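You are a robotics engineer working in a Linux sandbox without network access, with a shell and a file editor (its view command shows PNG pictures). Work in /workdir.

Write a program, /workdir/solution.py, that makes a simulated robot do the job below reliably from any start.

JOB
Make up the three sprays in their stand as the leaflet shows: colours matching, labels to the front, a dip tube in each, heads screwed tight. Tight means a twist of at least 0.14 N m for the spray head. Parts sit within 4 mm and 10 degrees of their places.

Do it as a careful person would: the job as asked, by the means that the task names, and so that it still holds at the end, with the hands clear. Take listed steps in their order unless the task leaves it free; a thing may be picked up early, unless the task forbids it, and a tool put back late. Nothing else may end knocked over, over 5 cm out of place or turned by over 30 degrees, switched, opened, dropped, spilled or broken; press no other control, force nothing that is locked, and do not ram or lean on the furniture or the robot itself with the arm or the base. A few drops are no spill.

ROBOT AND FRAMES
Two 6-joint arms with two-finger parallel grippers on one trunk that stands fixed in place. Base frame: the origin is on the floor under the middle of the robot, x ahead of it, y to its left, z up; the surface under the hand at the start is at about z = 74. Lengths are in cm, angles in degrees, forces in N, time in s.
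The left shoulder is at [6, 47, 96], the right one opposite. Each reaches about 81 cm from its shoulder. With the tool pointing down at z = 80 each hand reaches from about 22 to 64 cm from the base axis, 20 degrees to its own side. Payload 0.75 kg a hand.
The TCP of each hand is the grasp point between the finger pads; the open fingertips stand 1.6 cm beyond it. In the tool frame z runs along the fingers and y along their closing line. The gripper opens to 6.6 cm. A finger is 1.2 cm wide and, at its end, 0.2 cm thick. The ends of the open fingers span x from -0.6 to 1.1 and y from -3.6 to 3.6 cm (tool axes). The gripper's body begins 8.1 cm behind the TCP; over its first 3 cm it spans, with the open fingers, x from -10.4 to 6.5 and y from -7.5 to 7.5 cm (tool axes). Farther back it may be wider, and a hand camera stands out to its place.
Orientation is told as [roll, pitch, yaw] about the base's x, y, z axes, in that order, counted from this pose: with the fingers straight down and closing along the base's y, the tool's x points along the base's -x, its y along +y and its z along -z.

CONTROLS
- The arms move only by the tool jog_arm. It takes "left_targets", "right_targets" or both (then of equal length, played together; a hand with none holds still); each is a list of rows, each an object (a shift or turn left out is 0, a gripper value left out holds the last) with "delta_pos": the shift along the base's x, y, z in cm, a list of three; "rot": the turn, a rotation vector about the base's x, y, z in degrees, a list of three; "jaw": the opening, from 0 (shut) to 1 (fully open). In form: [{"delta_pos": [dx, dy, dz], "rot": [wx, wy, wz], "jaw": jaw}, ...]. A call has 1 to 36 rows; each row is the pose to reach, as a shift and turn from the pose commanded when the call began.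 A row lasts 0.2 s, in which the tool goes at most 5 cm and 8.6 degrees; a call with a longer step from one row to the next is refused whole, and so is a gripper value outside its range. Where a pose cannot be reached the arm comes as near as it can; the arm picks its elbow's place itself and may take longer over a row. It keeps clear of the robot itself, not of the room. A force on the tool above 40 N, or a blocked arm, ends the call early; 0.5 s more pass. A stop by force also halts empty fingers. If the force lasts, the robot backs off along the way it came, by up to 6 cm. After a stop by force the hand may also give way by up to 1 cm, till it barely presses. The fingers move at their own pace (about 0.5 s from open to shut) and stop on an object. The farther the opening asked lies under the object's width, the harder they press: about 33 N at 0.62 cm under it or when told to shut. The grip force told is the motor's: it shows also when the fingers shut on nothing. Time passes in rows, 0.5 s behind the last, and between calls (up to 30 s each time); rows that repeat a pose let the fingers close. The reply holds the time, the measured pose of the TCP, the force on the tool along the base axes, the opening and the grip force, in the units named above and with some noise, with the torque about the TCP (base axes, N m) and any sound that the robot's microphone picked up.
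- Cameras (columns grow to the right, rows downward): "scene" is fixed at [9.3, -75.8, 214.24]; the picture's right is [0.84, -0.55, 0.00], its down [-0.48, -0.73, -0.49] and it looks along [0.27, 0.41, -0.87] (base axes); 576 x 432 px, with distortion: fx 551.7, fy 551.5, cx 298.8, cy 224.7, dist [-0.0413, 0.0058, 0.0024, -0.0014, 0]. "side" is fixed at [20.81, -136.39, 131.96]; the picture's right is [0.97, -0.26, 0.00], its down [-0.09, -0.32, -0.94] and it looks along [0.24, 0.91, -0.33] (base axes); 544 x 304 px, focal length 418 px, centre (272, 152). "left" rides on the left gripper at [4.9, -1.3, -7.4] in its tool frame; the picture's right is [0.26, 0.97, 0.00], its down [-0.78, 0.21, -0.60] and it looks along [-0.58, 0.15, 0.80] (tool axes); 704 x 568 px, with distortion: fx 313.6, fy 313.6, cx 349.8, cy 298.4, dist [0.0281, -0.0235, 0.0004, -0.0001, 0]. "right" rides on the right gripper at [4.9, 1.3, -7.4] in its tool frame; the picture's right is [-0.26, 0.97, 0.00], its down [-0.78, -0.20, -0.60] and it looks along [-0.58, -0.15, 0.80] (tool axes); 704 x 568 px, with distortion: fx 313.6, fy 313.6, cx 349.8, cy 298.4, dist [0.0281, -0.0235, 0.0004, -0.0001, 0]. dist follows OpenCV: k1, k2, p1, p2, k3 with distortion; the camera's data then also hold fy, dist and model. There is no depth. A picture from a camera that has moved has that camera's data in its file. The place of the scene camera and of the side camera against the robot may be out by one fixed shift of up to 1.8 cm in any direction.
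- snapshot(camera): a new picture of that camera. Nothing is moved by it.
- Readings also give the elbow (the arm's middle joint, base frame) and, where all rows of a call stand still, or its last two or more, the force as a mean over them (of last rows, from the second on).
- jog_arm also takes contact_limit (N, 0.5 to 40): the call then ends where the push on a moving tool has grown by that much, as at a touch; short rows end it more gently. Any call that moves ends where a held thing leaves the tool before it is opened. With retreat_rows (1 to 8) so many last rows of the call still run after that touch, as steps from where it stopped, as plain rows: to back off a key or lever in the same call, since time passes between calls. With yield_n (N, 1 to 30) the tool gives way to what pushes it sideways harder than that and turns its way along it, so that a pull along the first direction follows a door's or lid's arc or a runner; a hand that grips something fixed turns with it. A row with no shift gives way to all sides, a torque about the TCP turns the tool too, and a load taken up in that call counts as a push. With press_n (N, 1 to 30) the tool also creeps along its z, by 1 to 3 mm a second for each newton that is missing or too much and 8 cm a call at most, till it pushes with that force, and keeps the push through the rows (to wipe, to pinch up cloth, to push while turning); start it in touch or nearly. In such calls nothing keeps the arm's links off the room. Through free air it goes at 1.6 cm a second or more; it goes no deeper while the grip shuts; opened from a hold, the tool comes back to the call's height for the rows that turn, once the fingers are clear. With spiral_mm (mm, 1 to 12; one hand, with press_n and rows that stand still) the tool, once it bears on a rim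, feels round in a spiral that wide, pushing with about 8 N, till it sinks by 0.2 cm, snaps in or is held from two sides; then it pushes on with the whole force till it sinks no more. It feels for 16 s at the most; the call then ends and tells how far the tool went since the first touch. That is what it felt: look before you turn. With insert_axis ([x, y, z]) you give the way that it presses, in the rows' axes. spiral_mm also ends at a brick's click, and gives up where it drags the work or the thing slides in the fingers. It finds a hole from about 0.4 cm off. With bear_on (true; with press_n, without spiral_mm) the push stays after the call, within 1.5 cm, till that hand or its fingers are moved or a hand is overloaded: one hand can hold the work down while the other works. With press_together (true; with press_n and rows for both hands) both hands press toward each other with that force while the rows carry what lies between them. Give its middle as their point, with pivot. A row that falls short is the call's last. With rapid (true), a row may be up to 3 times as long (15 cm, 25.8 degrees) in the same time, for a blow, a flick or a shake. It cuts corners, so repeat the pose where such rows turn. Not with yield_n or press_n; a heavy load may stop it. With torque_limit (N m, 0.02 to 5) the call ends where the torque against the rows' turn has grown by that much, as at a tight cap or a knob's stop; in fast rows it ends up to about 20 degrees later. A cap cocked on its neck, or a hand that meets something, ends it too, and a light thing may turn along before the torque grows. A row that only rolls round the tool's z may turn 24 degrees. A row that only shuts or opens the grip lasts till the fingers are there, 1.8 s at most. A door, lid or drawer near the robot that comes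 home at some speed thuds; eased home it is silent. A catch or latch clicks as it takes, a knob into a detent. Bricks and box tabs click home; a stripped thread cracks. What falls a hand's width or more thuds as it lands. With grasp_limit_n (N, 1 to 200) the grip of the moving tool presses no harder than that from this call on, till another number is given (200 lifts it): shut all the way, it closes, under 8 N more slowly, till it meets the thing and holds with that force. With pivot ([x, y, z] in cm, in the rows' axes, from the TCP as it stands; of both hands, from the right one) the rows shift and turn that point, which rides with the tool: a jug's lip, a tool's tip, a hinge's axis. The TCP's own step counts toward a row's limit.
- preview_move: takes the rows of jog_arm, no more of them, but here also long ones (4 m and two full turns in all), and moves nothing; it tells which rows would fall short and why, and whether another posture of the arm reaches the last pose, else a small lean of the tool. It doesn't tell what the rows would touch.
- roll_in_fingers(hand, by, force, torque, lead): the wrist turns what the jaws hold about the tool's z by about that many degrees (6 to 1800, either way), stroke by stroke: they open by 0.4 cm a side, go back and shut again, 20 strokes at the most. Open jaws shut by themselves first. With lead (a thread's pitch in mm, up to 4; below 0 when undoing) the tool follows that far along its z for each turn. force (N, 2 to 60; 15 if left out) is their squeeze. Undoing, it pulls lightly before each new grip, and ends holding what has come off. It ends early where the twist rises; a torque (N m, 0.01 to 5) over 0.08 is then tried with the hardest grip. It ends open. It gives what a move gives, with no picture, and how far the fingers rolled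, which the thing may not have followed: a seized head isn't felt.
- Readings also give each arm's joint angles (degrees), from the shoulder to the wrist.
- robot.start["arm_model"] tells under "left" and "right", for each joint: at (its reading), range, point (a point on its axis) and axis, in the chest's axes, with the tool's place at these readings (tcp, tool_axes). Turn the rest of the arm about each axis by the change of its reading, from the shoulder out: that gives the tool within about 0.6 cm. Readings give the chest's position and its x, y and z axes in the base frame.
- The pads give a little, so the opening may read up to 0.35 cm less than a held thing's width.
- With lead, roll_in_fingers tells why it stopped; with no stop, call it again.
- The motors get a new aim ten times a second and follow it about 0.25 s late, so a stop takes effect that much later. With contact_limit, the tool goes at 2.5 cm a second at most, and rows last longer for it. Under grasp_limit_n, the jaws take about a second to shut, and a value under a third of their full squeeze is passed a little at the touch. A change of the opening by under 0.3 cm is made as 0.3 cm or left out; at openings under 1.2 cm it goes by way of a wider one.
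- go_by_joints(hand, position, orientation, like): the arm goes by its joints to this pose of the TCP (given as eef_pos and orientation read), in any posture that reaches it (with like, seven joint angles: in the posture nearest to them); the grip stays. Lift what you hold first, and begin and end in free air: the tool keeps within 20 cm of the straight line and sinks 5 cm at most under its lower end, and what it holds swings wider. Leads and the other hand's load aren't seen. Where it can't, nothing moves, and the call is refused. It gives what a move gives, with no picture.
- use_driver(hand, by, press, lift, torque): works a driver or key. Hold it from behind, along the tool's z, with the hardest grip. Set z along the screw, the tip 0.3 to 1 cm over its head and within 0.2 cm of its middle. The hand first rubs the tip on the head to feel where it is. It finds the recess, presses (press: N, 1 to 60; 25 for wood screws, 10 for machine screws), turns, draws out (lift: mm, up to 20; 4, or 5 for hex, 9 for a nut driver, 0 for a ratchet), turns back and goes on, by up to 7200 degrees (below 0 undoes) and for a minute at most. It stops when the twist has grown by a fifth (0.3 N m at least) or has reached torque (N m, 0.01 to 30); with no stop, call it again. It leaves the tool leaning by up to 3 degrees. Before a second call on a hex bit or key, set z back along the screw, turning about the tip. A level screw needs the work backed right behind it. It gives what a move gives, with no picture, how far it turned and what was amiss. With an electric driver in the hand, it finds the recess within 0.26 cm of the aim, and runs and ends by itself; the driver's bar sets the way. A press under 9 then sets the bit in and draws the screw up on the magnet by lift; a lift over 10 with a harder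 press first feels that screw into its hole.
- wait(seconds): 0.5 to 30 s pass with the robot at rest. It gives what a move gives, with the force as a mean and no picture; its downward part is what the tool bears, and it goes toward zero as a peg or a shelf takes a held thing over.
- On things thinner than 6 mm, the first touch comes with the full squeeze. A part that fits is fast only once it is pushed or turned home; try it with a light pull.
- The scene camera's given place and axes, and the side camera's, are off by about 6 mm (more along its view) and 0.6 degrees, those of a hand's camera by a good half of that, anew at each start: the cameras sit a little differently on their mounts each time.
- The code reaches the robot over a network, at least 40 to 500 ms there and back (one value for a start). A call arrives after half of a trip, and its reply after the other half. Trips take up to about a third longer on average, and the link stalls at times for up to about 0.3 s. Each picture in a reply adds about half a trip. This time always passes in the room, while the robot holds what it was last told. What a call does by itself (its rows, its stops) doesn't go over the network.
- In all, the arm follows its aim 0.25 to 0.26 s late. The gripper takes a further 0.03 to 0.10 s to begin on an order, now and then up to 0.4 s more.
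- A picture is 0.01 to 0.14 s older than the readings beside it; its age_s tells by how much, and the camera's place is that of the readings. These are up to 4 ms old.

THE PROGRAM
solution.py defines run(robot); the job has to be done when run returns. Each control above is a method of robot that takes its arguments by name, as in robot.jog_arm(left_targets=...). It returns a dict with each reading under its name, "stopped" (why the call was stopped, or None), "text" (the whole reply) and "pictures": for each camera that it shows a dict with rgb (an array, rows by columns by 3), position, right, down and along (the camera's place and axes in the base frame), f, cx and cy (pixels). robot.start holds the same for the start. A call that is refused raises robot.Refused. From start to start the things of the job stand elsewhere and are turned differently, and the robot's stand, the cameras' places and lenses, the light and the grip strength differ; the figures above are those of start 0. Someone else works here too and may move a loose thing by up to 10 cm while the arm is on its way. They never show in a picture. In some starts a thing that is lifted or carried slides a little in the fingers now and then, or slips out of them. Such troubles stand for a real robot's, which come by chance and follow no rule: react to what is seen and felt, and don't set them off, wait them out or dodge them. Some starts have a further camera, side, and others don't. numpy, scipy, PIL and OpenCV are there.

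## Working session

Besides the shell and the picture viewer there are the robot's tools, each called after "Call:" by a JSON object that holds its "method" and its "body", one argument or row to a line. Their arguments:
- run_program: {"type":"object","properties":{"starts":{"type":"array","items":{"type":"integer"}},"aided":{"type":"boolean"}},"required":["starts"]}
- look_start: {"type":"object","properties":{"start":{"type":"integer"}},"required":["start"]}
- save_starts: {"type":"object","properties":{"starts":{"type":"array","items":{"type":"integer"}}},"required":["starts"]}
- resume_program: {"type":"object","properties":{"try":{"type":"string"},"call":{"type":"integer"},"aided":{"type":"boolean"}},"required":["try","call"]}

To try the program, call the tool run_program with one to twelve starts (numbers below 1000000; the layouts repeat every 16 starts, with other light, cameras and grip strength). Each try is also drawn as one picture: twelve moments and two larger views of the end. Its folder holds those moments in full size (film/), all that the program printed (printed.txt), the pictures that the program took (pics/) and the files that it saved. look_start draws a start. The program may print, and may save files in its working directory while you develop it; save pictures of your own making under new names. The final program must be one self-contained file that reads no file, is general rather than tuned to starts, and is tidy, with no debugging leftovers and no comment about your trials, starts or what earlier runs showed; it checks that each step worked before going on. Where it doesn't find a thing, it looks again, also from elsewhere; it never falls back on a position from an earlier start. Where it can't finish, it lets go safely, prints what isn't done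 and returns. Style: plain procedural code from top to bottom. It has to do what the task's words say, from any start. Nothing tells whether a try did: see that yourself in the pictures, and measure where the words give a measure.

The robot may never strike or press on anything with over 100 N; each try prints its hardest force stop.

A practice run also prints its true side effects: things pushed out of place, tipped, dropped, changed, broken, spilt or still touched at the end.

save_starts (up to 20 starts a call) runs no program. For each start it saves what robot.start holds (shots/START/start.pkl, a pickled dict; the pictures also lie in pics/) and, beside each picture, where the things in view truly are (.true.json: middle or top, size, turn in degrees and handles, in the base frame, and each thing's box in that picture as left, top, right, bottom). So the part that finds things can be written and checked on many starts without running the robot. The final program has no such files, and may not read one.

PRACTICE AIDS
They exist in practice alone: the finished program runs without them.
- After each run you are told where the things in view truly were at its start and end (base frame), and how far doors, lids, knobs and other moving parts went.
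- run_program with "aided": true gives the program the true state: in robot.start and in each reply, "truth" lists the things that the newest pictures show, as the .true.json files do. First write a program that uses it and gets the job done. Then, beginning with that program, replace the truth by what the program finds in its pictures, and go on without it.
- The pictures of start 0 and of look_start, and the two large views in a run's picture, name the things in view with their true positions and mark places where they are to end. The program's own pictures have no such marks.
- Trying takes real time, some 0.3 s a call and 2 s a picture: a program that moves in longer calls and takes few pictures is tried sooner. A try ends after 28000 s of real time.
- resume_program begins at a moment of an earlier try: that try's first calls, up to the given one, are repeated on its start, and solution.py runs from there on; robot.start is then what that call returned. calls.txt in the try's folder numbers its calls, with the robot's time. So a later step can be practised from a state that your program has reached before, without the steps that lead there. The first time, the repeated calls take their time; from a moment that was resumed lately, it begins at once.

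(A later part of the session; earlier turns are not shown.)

View /workdir/m.png

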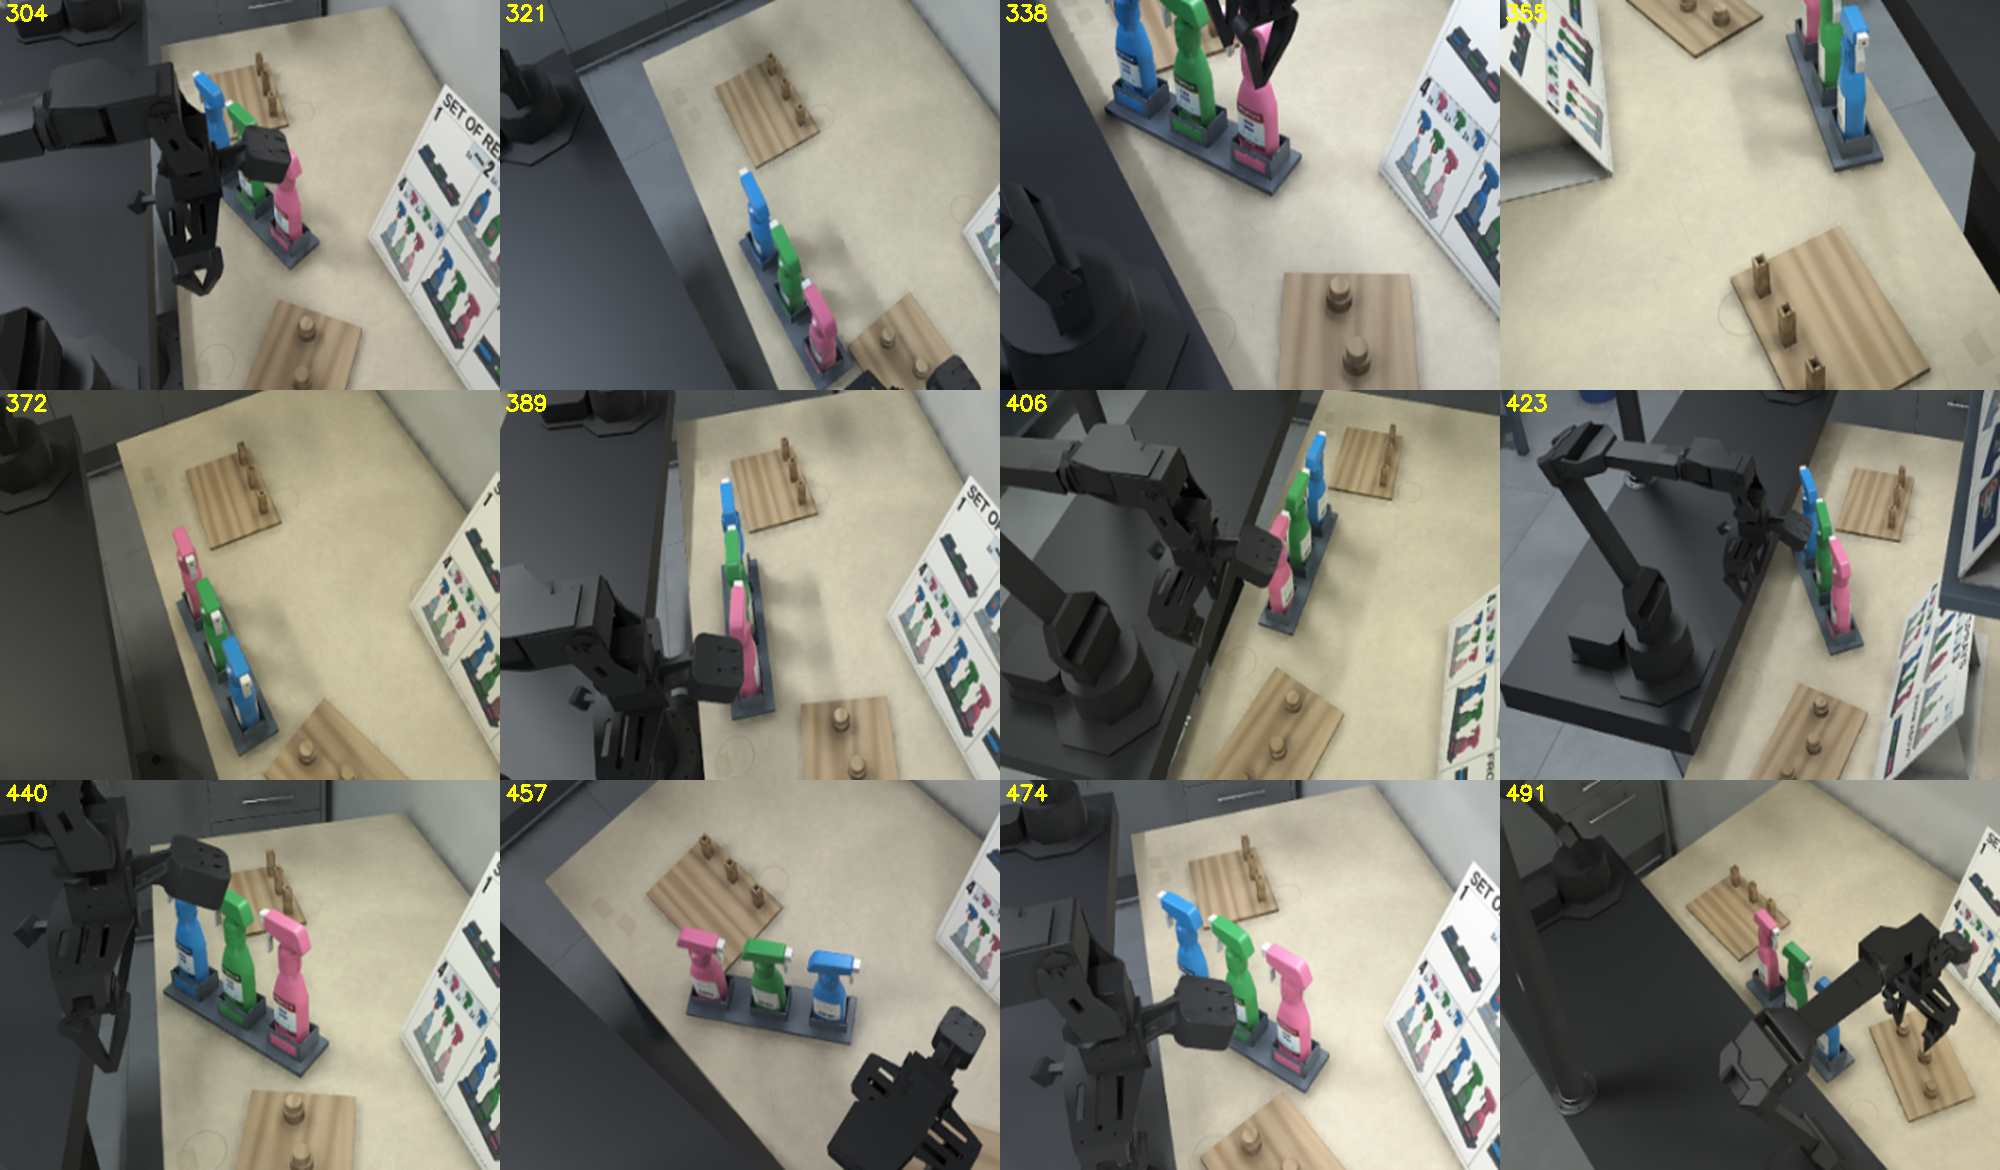

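```bash
cd /workdir && sed -n 1,60p solution.py; echo ......; sed -n 1735,2071p solution.py
```

```text
"""Make up three sprays in their stand: bottles first, then dip tubes, then spray heads.

Lengths are in cm and angles in degrees. A pose is a 4 x 4 matrix.
"""
import heapq
import itertools
import math

import cv2
import numpy as np
from numpy.linalg import inv, norm
from scipy import ndimage
from scipy.linalg import block_diag, eigvalsh
from scipy.spatial import ConvexHull
from scipy.spatial.distance import cdist

# ---------------------------------------------------------------- geometry

TABLE, TABLE_MIDDLE = 74.0, (41.0, -10.0)
HANDS = ("left", "right")
OTHER = {"left": "right", "right": "left"}
SHOULDER = {"left": np.array([6.0, 47.0, 96.0]), "right": np.array([6.0, -47.0, 96.0])}
MIRROR = {"left": np.array([-1.0, 1, 1, -1, 1, -1]), "right": np.ones(6)}
UPPER_ARM, FOREARM, WRIST = math.hypot(30, 6), 30.0, 20.0
CRANK = math.degrees(math.atan2(6, 30))
JOINT_LOW = np.array([-150.0, -70, CRANK + 18, -165, 18, -170])
JOINT_HIGH = np.array([150.0, 68, 160, 165, 123, 170])
DOWN = np.diag([-1.0, 1, -1, 1])
FLANGE = np.array([[0.0, 0, 1, WRIST], [0, 1, 0, 0], [-1, 0, 0, 0], [0, 0, 0, 1]])
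EYE = np.eye(4)


def shift(x=0.0, y=0.0, z=0.0):
    pose = np.eye(4)
    pose[:3, 3] = x, y, z
    return pose


def turn(axis, angle):
    """A turn about axis 0, 1 or 2; for an array of angles, an array of poses."""
    angle = np.radians(angle)
    pose = np.zeros(np.shape(angle) + (4, 4))
    i, j = (axis + 1) % 3, (axis + 2) % 3
    pose[..., axis, axis] = pose[..., 3, 3] = 1
    pose[..., i, i] = pose[..., j, j] = np.cos(angle)
    pose[..., j, i] = np.sin(angle)
    pose[..., i, j] = -pose[..., j, i]
    return pose


def nudge(step):
    """The pose for a rotation vector followed by a shift (six numbers)."""
    pose = shift(*step[3:])
    pose[:3, :3] = cv2.Rodrigues(np.radians(np.asarray(step[:3], float)))[0]
    return pose


def rotation_vector(rotation):
    sines = np.array([rotation[2, 1] - rotation[1, 2], rotation[0, 2] - rotation[2, 0], rotation[1, 0] - rotation[0, 1]])
    if np.trace(rotation) > 2.99:
......
    if not options:
        raise Trouble("no hand reaches the %s from above" % name)
    _, hand, grip = max(options, key=lambda option: option[0])
    grasp(hand, name, "head", grip)
    reparent(name, hand)
    twist(hand, name)


# ---------------------------------------------------------------- drawing the stand closer
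# The heads are screwed on from straight above by the right hand, and the tubes come from the left one,
# so every pocket has to be within the right hand's reach and one of them within the left hand's too.

# Places on the table are complex numbers here: the stand is its middle and the direction from blue to pink.

POCKETS = np.array([-PITCH, 0, PITCH])
FOOTPRINT = np.r_[np.linspace(-15.8, 15.8, 10) - 4j, np.linspace(-15.8, 15.8, 10) + 4j, -15.8, 15.8]
WAYS = np.exp(1j * np.radians(np.arange(0, 360, 15)))
LENGTHS = np.arange(0, 25, 2.0)


def stand_place():
    return flat(world("stand")[:3, 3]), flat(world("stand")[:3, 0])


def stand_poses(middles, alongs):
    poses = turn(2, np.angle(alongs, deg=True))
    poses[..., :3, 3] = np.stack([middles.real, middles.imag, np.full(middles.shape, TABLE)], -1)
    return poses


def overreach(middles, alongs):
    """By how much a stand lies beyond easy reach; a pocket that neither hand reaches from above counts threefold."""
    left, right = (abs(np.multiply.outer(POCKETS, alongs) + middles - flat(SHOULDER[hand])) for hand in HANDS)
    beyond_both = np.minimum(left, right).max(0) - 54.5
    return np.max([right.max(0) - 53.5, 28 - right.min(0), left.min(0) - 56], 0).clip(0) + 2 * beyond_both.clip(0)


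def pulls(middles, alongs, free):
    """Where stands go when pulled by a pocket, by stand, pocket, way and length, and whether they stay on the bare table.

    Pulled at an end, a stand trails behind the hand like a cart; pulled in the middle, it keeps its direction."""
    pockets = POCKETS[:, None, None]
    along, trail = alongs[:, None, None] + 0 * pockets[..., 0] * WAYS, []
    for _ in LENGTHS:
        trail.append(along)
        for _ in range(2):
            along = along + np.sign(pockets[..., 0]) * WAYS / 21
            along = along / abs(along)
    trail = np.stack(trail, -1)
    hitches = middles[:, None, None, None] + pockets * trail[..., :1] + WAYS[:, None] * LENGTHS
    points = (hitches - pockets * trail)[..., None] + trail[..., None] * FOOTPRINT - flat(CELLS[0])
    spare = ndimage.map_coordinates(free, [points.real, points.imag], order=1)
    good = (spare >= np.minimum(spare[..., :1, :] - 0.4 + 0.1 * LENGTHS[:, None], 1.5)).all(-1)
    good &= (np.sign(pockets) * WAYS[:, None] / trail).real > -0.3
    return hitches - pockets * trail, trail, hitches, np.logical_and.accumulate(good, -1)


def pull_grips(pocket):
    return shift(POCKETS[pocket]) @ grips("stand")[HOLDS["stand"]["fits"]]


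def pull_efforts(poses, good):
    """The cost of the pulls of one stand, by pocket, way, length, hand and grip."""
    costs = np.full((*good.shape, 2, 22), np.inf)
    for pocket, side in itertools.product(range(3), range(2)):
        options, hand = pull_grips(pocket), HANDS[side]
        fit_to_begin = np.isfinite(effort(hand, poses[pocket, 0, 0] @ options, 0, []))
        chosen = good[pocket, :, :, None] & fit_to_begin
        tools = (poses[pocket, :, :, None] @ options)[chosen]
        costs[pocket, :, :, side][chosen] = effort(hand, tools, 0, ["stand"]) + 3 * ramp(np.nan_to_num(posture(hand, tools)[:, 2]), 70, 30)
    return np.maximum.accumulate(costs, 2) + np.tile(TILTS[:11] / 30, 2) ** 2


def plan_pull():
    """The first of up to three pulls that bring the stand within reach, and the overreach that is left after all."""
    balls = np.vstack([apply(world(name), nodes[name]["balls"][:, :3]) for name in things() if "stand" not in lineage(name)] + [[0, 0, 99]])
    from_things = cdist(CELLS[:, :2], balls[::3, :2]).min(1).reshape(CHART_SIZE)
    free = np.minimum(state["free"], from_things - 1)
    middles, alongs = (np.array([number]) for number in stand_place())
    spent, firsts, best = np.zeros(1), None, (4 * overreach(middles, alongs)[0], None, middles[0], alongs[0])
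    for _ in range(3):
        middles, alongs, hitches, good = pulls(middles, alongs, free)
        if firsts is None:
            poses = stand_poses(middles[0], alongs[0])
            efforts = pull_efforts(poses, good[0])
            costs, firsts = efforts.min((-1, -2))[None], np.arange(good.size)
        else:
            far = np.min([np.maximum.accumulate(abs(hitches - flat(SHOULDER[hand])), -1) for hand in HANDS], 0)
            near = np.minimum.accumulate(from_things[cells_at(np.stack([hitches.real, hitches.imag], -1))], -1)
            costs = np.where(good & (far < 64), 1 + 5 * ramp(far, 52, 64) + 4 * ramp(near, 12, 5), np.inf)
            firsts = np.repeat(firsts, good[0].size)
        costs = costs + spent[:, None, None, None] + 3 + LENGTHS * np.array([0.12, 0.25, 0.12])[:, None, None]
        kept = (np.isfinite(costs) & (LENGTHS > 2)).ravel()
        if not kept.any():
            break
        middles, alongs, spent, firsts = (values.ravel()[kept] for values in (middles, alongs, costs, firsts))
        beyond = overreach(middles, alongs)
        k = (spent + 4 * beyond).argmin()
        if spent[k] + 4 * beyond[k] < best[0]:
            best = spent[k] + 4 * beyond[k], firsts[k], middles[k], alongs[k]
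        order = np.argsort(spent + 0.5 * beyond)
        rounded = np.rint([middles.real / 2.5, middles.imag / 2.5, np.angle(alongs, deg=True) / 10])[:, order]
        order = order[np.sort(np.unique(rounded, axis=1, return_index=True)[1])[:200]]
        middles, alongs, spent, firsts = middles[order], alongs[order], spent[order], firsts[order]
    plan = {"cost": best[0], "left": overreach(*best[2:]), "end": best[2:], "path": None}
    if best[1] is not None:
        pocket, way, length = np.unravel_index(best[1], poses.shape[:3])
        side, grip = divmod(efforts[pocket, way, length].argmin(), 22)
        plan.update(hand=HANDS[side], grip=pull_grips(pocket)[grip], pocket=pocket, path=poses[pocket, way, :length + 1])
    return plan


def pull(hand, grip, pocket, path):
    """Draw the stand along a path by one of its pockets; the soft arm trails, so it aims ahead by what it falls short."""
    grasp(hand, "stand", "stand", grip)
    hitch, in_hand = np.array([POCKETS[pocket], 0, 0, 1]), inv(world(hand)) @ world("stand")
    tools, lead = path @ inv(path[0]) @ world(hand), np.zeros(3)
    for poses in [tools[1:]] + [tools[-1:]] * 3:
        stop = follow(hand, shift(*lead) @ poses, 0.7, touch=True)
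        short = (tools[-1] - world(hand))[:3, 3] * (1, 1, 0)
        lead += short
        if stop or norm(short) < 0.8 or norm(lead) > 6 or not is_holding(hand, "stand"):
            break
    reached = world(hand) @ in_hand @ hitch
    pose = path[norm(path @ hitch - reached, axis=1).argmin()]
    relax(hand)
    set_fingers(hand, OPEN)
    reset_node("stand", None, shift(*(reached - pose @ hitch)[:2]) @ pose, np.zeros(6))
    unsettle("stand", world("stand") @ shift(POCKETS[pocket]), (0.1, 0.1, 4, 1.2, 0.4, 0.03))
    draw_back(hand)
    go_and_see([hand], apply(world("stand"), (0, 0, 2)), range(0, 360, 30), (50, 65), ["stand"])
    if not seen(look(hand), "stand"):
        raise Trouble("the stand is not where it was pulled to")


def draw_stand_closer():
    """Make one pull, or clear a bottle out of the stand's way. Returns whether anything could be done."""
    plan = plan_pull()
    if in_hand():
        return plan["path"] is not None and set_aside(in_hand()[0])
    loose = [name for name in things("bottle") if not nodes[name]["parent"]]
    loose.sort(key=lambda name: abs(flat(middle(name)) - stand_place()[0]))
    for names in [[name] for name in loose] + [loose] if plan["left"] > 1 or plan["cost"] > 16 else []:
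        memory = remember()
        for name in names:
            nodes[name]["found"] = False
        without = plan_pull()
        recall(memory)
        if without["cost"] < plan["cost"] - 5 and without["path"] is not None:
            poses = np.array([*without["path"], stand_poses(*without["end"])])
            swept = flat(poses[:, None, :3, 3]) + flat(poses[:, None, :3, 0]) * FOOTPRINT
            leg = plan_aside(names[0], swept.ravel())
            if leg[0] < LAST_RESORT:
                carry(names[0], leg)
                return True
    if plan["path"] is not None:
        pull(plan["hand"], plan["grip"], plan["pocket"], plan["path"])
    return plan["path"] is not None


# ---------------------------------------------------------------- the job

def read_front(name):
    """Look at a face of a bottle or of the stand until it is clear which one is its front."""
    for _ in range(3):
        if abs(nodes[name]["front"]) < 0.5 and nodes[name]["parent"] not in HANDS:
            pose = world(name)
            upright = lean(pose[:3, 2]) < 45
            bearings = heading(pose[:3, 1]) + np.add.outer((0, 180), (-35, -18, 0, 18, 35)).ravel() + state["chance"].uniform(-8, 8)
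            hand = go_and_see(HANDS, apply(pose, (0, 0, 6)), bearings, (25, 35, 45) if upright else (55, 70), family(name))
            if hand and missed(look(hand), name):
                raise Trouble("the %s is not where it was" % name)
    if nodes[name]["front"] < 0:
        flip(name)


def in_hand():
    return [held(hand) for hand in HANDS if held(hand)]


def set_aside(name):
    """Stand a held thing on the table. Returns whether there was a place for it."""
    leg = plan_aside(name, stand_place()[0] + stand_place()[1] * FOOTPRINT)
    if np.isfinite(leg[0]):
        carry(name, leg)
    return np.isfinite(leg[0])


def bottle_is_set(name):
    return name in things() and nodes[name]["parent"] == "stand" and (nodes[name]["pose"][0, 0] * nodes[name]["front"] >= 0 or has_tube(name))


def has_tube(bottle):
    return any(nodes[name]["parent"] == bottle for name in things("tube"))


def head_is_set(name):
    """Whether a head is on its thread, or sits squarely on its bottle, turned as it has to be when the screwing begins."""
    node = nodes[name]
    on_bottle = node["parent"] == node["colour"] + " bottle" and lean(node["pose"][:3, 2]) < 8
    return on_bottle and (node["turned"] != 0 or abs(difference(HEAD_START, node["pose"])[2]) < 5)


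def open_moves():
    """The things that may be put into a seat now, with these seats: bottles, then tubes, then heads, from the right."""
    bottles = sorted(things("bottle"), key=lambda name: -norm(apply(world("stand"), seats(name)[0][1][:3, 3]) - SHOULDER["left"]))
    moves = [(name, *seats(name)[0]) for name in bottles if not bottle_is_set(name)]
    for k, bottle in enumerate(bottles):
        if not moves and not has_tube(bottle):
            moves = [(name, bottle, TUBE_SEAT) for name in things("tube") if nodes[name]["parent"] not in bottles[:k]]
    heads = [(nodes[bottle]["colour"] + " head", bottle, HEAD_START) for bottle in bottles]
    return moves or [move for move in heads if not (head_is_set(move[0]) and nodes[move[0]]["tight"])]


def next_step():
    """Do the next thing that the job needs. Returns False when nothing is left."""
    if lost():
        raise Trouble("the %s is not to be seen" % lost()[0])
    read_front("stand")
    moves = open_moves()
    if not moves:
        return False
    if overreach(*stand_place()) > 2 and draw_stand_closer():
        return True
    moves = [move for move in moves if move[0] in in_hand() or not in_hand()]
    if not moves:
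        return set_aside(in_hand()[0])
    legs = {}
    for name, parent, pose in moves:
        kind = nodes[name]["kind"]
        if kind == "head" and head_is_set(name):
            tighten(name)
            return True
        if kind == "bottle":
            read_front(name)
        legs[name] = plan_carry(name, parent, pose)
        if kind != "tube" and legs[name][0] < LAST_RESORT:
            break
    carry(*min(legs.items(), key=lambda item: item[1][0]))
    return True


def get_clear():
    """After trouble: keep what is still held, forget what has slipped, and draw the empty hands back."""
    take_reading(state["robot"].wait(seconds=0.5))
    for hand in HANDS:
        if held(hand) and not is_holding(hand, held(hand)):
            nodes[held(hand)].update(found=False, parent=None)
        if held(hand):
            loosen(held(hand), 4, 0.25)
            look(hand)
        if not held(hand) and finger_gap(hand) < 6.4:
            set_fingers(hand, OPEN)
        if not held(hand) and world(hand)[2, 3] < 98 and clearance(hand, joints(hand), hand_balls(OPEN), alone=True) < 2.5:
            draw_back(hand)


def check_hold(name):
    """See with the other hand's camera how a held thing hangs between the fingers."""
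    hand = nodes[name]["parent"]
    if go_and_see([OTHER[hand]], middle(name), BEARINGS, (20, 32, 45), family(name), world(hand)[:3, 1]):
        loosen(name, 4, 0.25)
        look(OTHER[hand])


def put_down(name):
    """Lower a held thing onto a free part of the table, as it hangs or else with the fingers straight down, and let go."""
    hand, balls = nodes[name]["parent"], load_balls(name, nodes[name]["pose"])
    spots, options = np.array([spot for _, spot in free_spots(name)]).reshape(-1, 4, 4), []
    for k, tool in enumerate([world(hand), *(SIDES[::6] @ DOWN)]):
        centres = apply(tool, balls[:, :3])
        tools = spots @ inv(shift(*centres.mean(0)[:2], (centres[:, 2] - balls[:, 3]).min())) @ tool
        costs = effort(hand, tools, 3, [name]) + norm((tools - world(hand))[:, :3, 3], axis=1) / 20 + brink(spots[:, :3, 3])
        options += [(cost + LAST_RESORT * (k > 0), pose) for cost, pose in zip(costs, tools) if np.isfinite(cost)]
    if not options:
        raise Trouble("there is no room to put the %s down" % name)
    tool = min(options, key=lambda option: option[0])[1]
    travel(hand, shift(z=3) @ tool)
    slide(hand, tool, 1, touch=True)
    release(hand, name, None)


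def not_done():
    faults = []
    for colour in COLOURS:
        bottle, head = colour + " bottle", colour + " head"
        if not bottle_is_set(bottle):
            faults.append("the %s is not in its pocket with its label to the front" % bottle)
        if not has_tube(bottle):
            faults.append("the %s has no dip tube" % bottle)
        if head not in things() or not head_is_set(head) or not nodes[head]["tight"]:
            faults.append("the %s is not screwed tight" % head)
        elif head_error(head) > 10:
            faults.append("the %s is turned from its place" % head)
    return faults


def run(robot):
    begin(robot)
    add_thing("stand", "stand")
    for k, colour in enumerate(COLOURS):
        add_thing(colour + " bottle", "bottle", colour)
        add_thing(colour + " head", "head", colour)
        add_thing("dip tube %d" % (k + 1), "tube")
    troubles = (Trouble, robot.Refused, np.linalg.LinAlgError)
    steps = in_a_row = 0
    for _ in range(30):
        try:
            get_clear()
            # A grip with which nothing works is given up.
            if in_a_row in (4, 7) and in_hand():
                put_down(in_hand()[0])
            survey()
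            for name in in_hand():
                check_hold(name)
            before = steps
            while steps < 80 and next_step():
                steps, in_a_row = steps + 1, 0
                state["setbacks"] /= 2
            if steps == before:
                break
        except troubles as trouble:
            print("Trouble:", trouble)
            state["setbacks"] += 1
            in_a_row += 1
            if in_a_row > 10:
                break
    for hand in HANDS:
        try:
            get_clear()
            if held(hand):
                put_down(held(hand))
            park(hand)
        except troubles as trouble:
            print("Trouble:", trouble)
    faults = not_done()
    print("Not done: " + "; ".join(faults) + "." if faults else "The three sprays are made up.")
```

View /workdir/runs/035_start338/film.png

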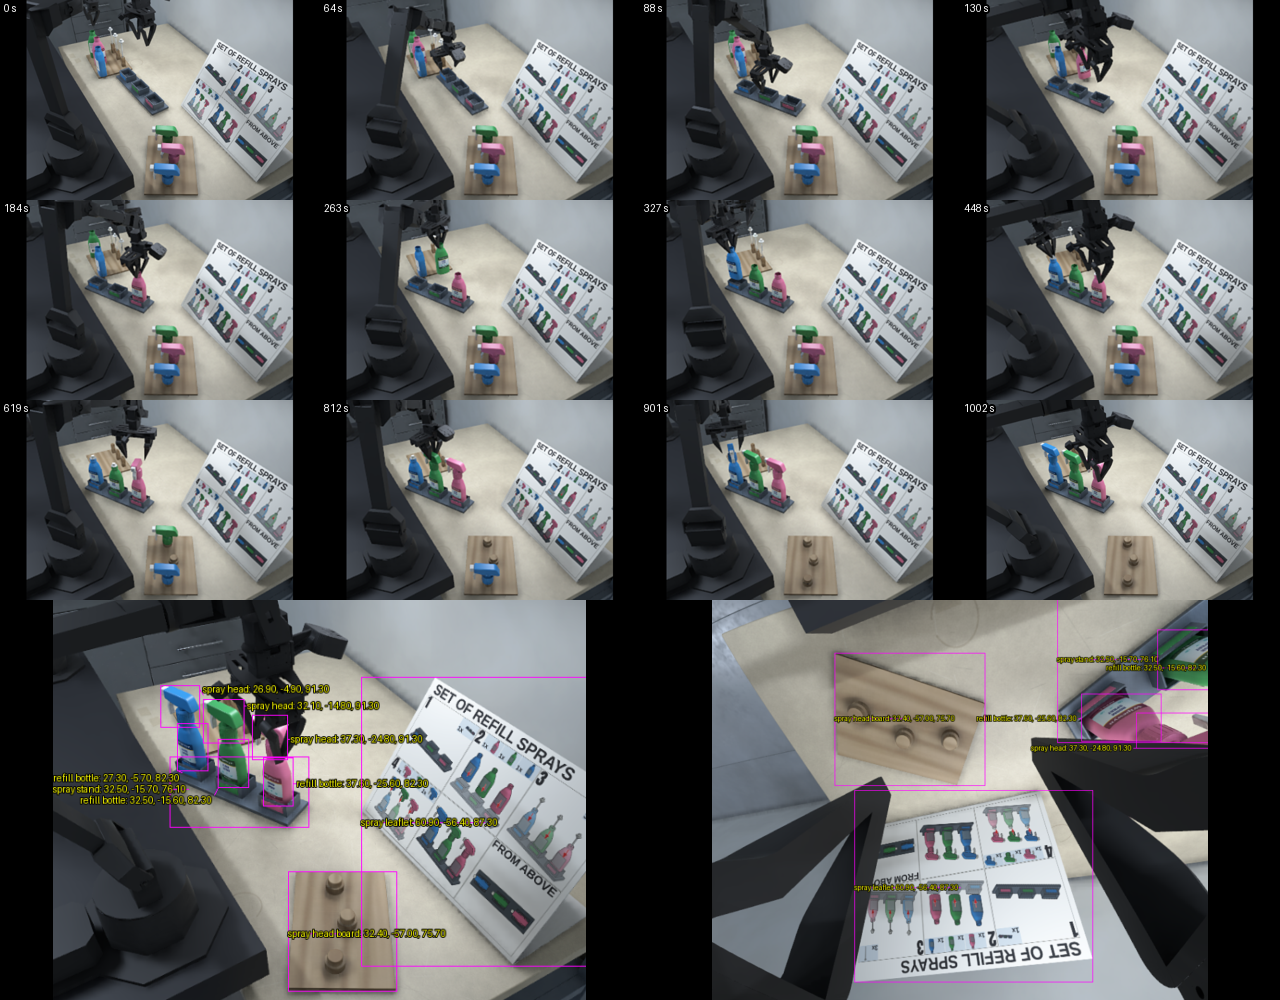

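```bash
cd /workdir && sed -n 1660,1740p solution.py; grep -nE "#" solution.py | grep -iE "start |trial|run |earlier|tried|practice|debug" ; python3 -m pyflakes solution.py 2>&1 | head
```

```text
    place(hand, name, parent, pose)


# ---------------------------------------------------------------- screwing

LAST_TURN = 45.0
# A head ends turned on its bottle as it began, and screwing takes the bottle round by its play in the pocket.
HEAD_START = shift(z=HEAD_LOOSE) @ turn(2, 4)


def wrist_room(hand, postures, way=1):
    """How far the wrist can still turn the way that screws a head down, or with way -1 the other way."""
    return JOINT_HIGH[5] - 8 - way * postures[5] * MIRROR[hand][5]


def stroke(hand, name, angle, pace, torque):
    """Turn a held head clockwise about its own axis, pressing lightly. Returns whether it resists with that torque."""
    axis, before = shift(*world(name)[:3, 3]), wrist_room(hand, joints(hand))
    poses = [shift(z=-0.3 - part * (HEAD_LOOSE - HEAD_TIGHT) / THREAD) @ axis @ turn(2, -part) @ inv(axis) @ world(hand)
             for part in np.linspace(0, angle, 2 + int(abs(angle) / 10))]
    # The first row sets the axis about which the torque is watched.
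    stop = follow(hand, np.array(poses), pace, first_rows=[{"rot": [0, 0, -math.copysign(1, angle)]}], torque_limit=torque) or ""
    nodes[name]["turned"] += before - wrist_room(hand, joints(hand))
    return "torque" in stop or "blocked" in stop or state["reading"][hand + "_wrist_torque"][2] > torque


def screw_strokes(hand, name):
    """Turn a held head as far as the wrist goes, and slowly over the last of its thread. Returns whether it resists."""
    node, spare = nodes[name], wrist_room(hand, joints(hand))
    if node["way"] < 0:
        stroke(hand, name, -min(wrist_room(hand, joints(hand), -1), node["turned"] + LAST_TURN), 2.0, 1.5)
        return False
    left = THREAD - node["turned"]
    if left > LAST_TURN + 5 and stroke(hand, name, max(min(spare, left - LAST_TURN), 1), 2.0, 0.3):
        return True
    return spare > left + 35 and stroke(hand, name, min(wrist_room(hand, joints(hand)), 2 * LAST_TURN), 0.3, 0.3)


def head_error(name):
    """By how many degrees a head on its bottle is turned from its place."""
    return abs(heading((inv(world("stand")) @ world(name))[:3, 0]))


def twist(hand, name):
    """Screw a held head on, let go of it and see how far it has got. One that jams or ends askew is undone, once."""
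    node, bottle = nodes[name], nodes[name]["colour"] + " bottle"
    before = node["turned"]
    try:
        park(OTHER[hand])
        resists = screw_strokes(hand, name)
    finally:
        release(hand, name, bottle)
    # The wrist runs ahead of a head that resists.
    yaw, height = heading(node["pose"][:3, 0]) + 6 * resists, np.interp(node["turned"], (0, THREAD), (HEAD_LOOSE, HEAD_TIGHT))
    reset_node(name, bottle, shift(z=height) @ turn(2, yaw), (1, 1, 12 if resists else 4, 0.08, 0.08, 0.25))
    add_doubt(bottle, (0.3, 0.3, 3, 0.05, 0.05, 0.01))
    loosen("stand", 0.3, 0.08)
    askew = resists and seen(look(hand), name) and head_error(name) > 9
    node["tight"] = resists and (node["turned"] > THREAD - LAST_TURN or node["pose"][2, 3] < HEAD_TIGHT + 0.1)
    jammed = resists and not node["tight"] and node["turned"] - before < 30 or node["turned"] > 2 * THREAD
    if (node["tight"] and askew or jammed) and not node["undone"]:
        node.update(way=-1, undone=True, tight=False, turned=min(node["turned"], THREAD + 20))
    elif jammed:
        raise Trouble("the %s does not screw down" % name)
    if node["way"] < 0 and node["turned"] < 10 - LAST_TURN:
        node.update(way=1, turned=0.0)


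def tighten(name):
    """Take a new hold on a head, from above and with the wrist turned far back, and turn it on."""
    options = []
    for hand, grip in itertools.product(HANDS, grips("head")[ALONG & (TILTS == 0)]):
        if leeway(posture(hand, world(name) @ grip @ APPROACH)) > 0:
            elsewhere = abs(flat(world(hand)[:3, 3] - middle(name))) > 10
            options.append((wrist_room(hand, posture(hand, world(name) @ grip), nodes[name]["way"]) - 200 * elsewhere, hand, grip))
    if not options:
        raise Trouble("no hand reaches the %s from above" % name)
    _, hand, grip = max(options, key=lambda option: option[0])
    grasp(hand, name, "head", grip)
    reparent(name, hand)
    twist(hand, name)
python3.13: No module named pyflakes
```

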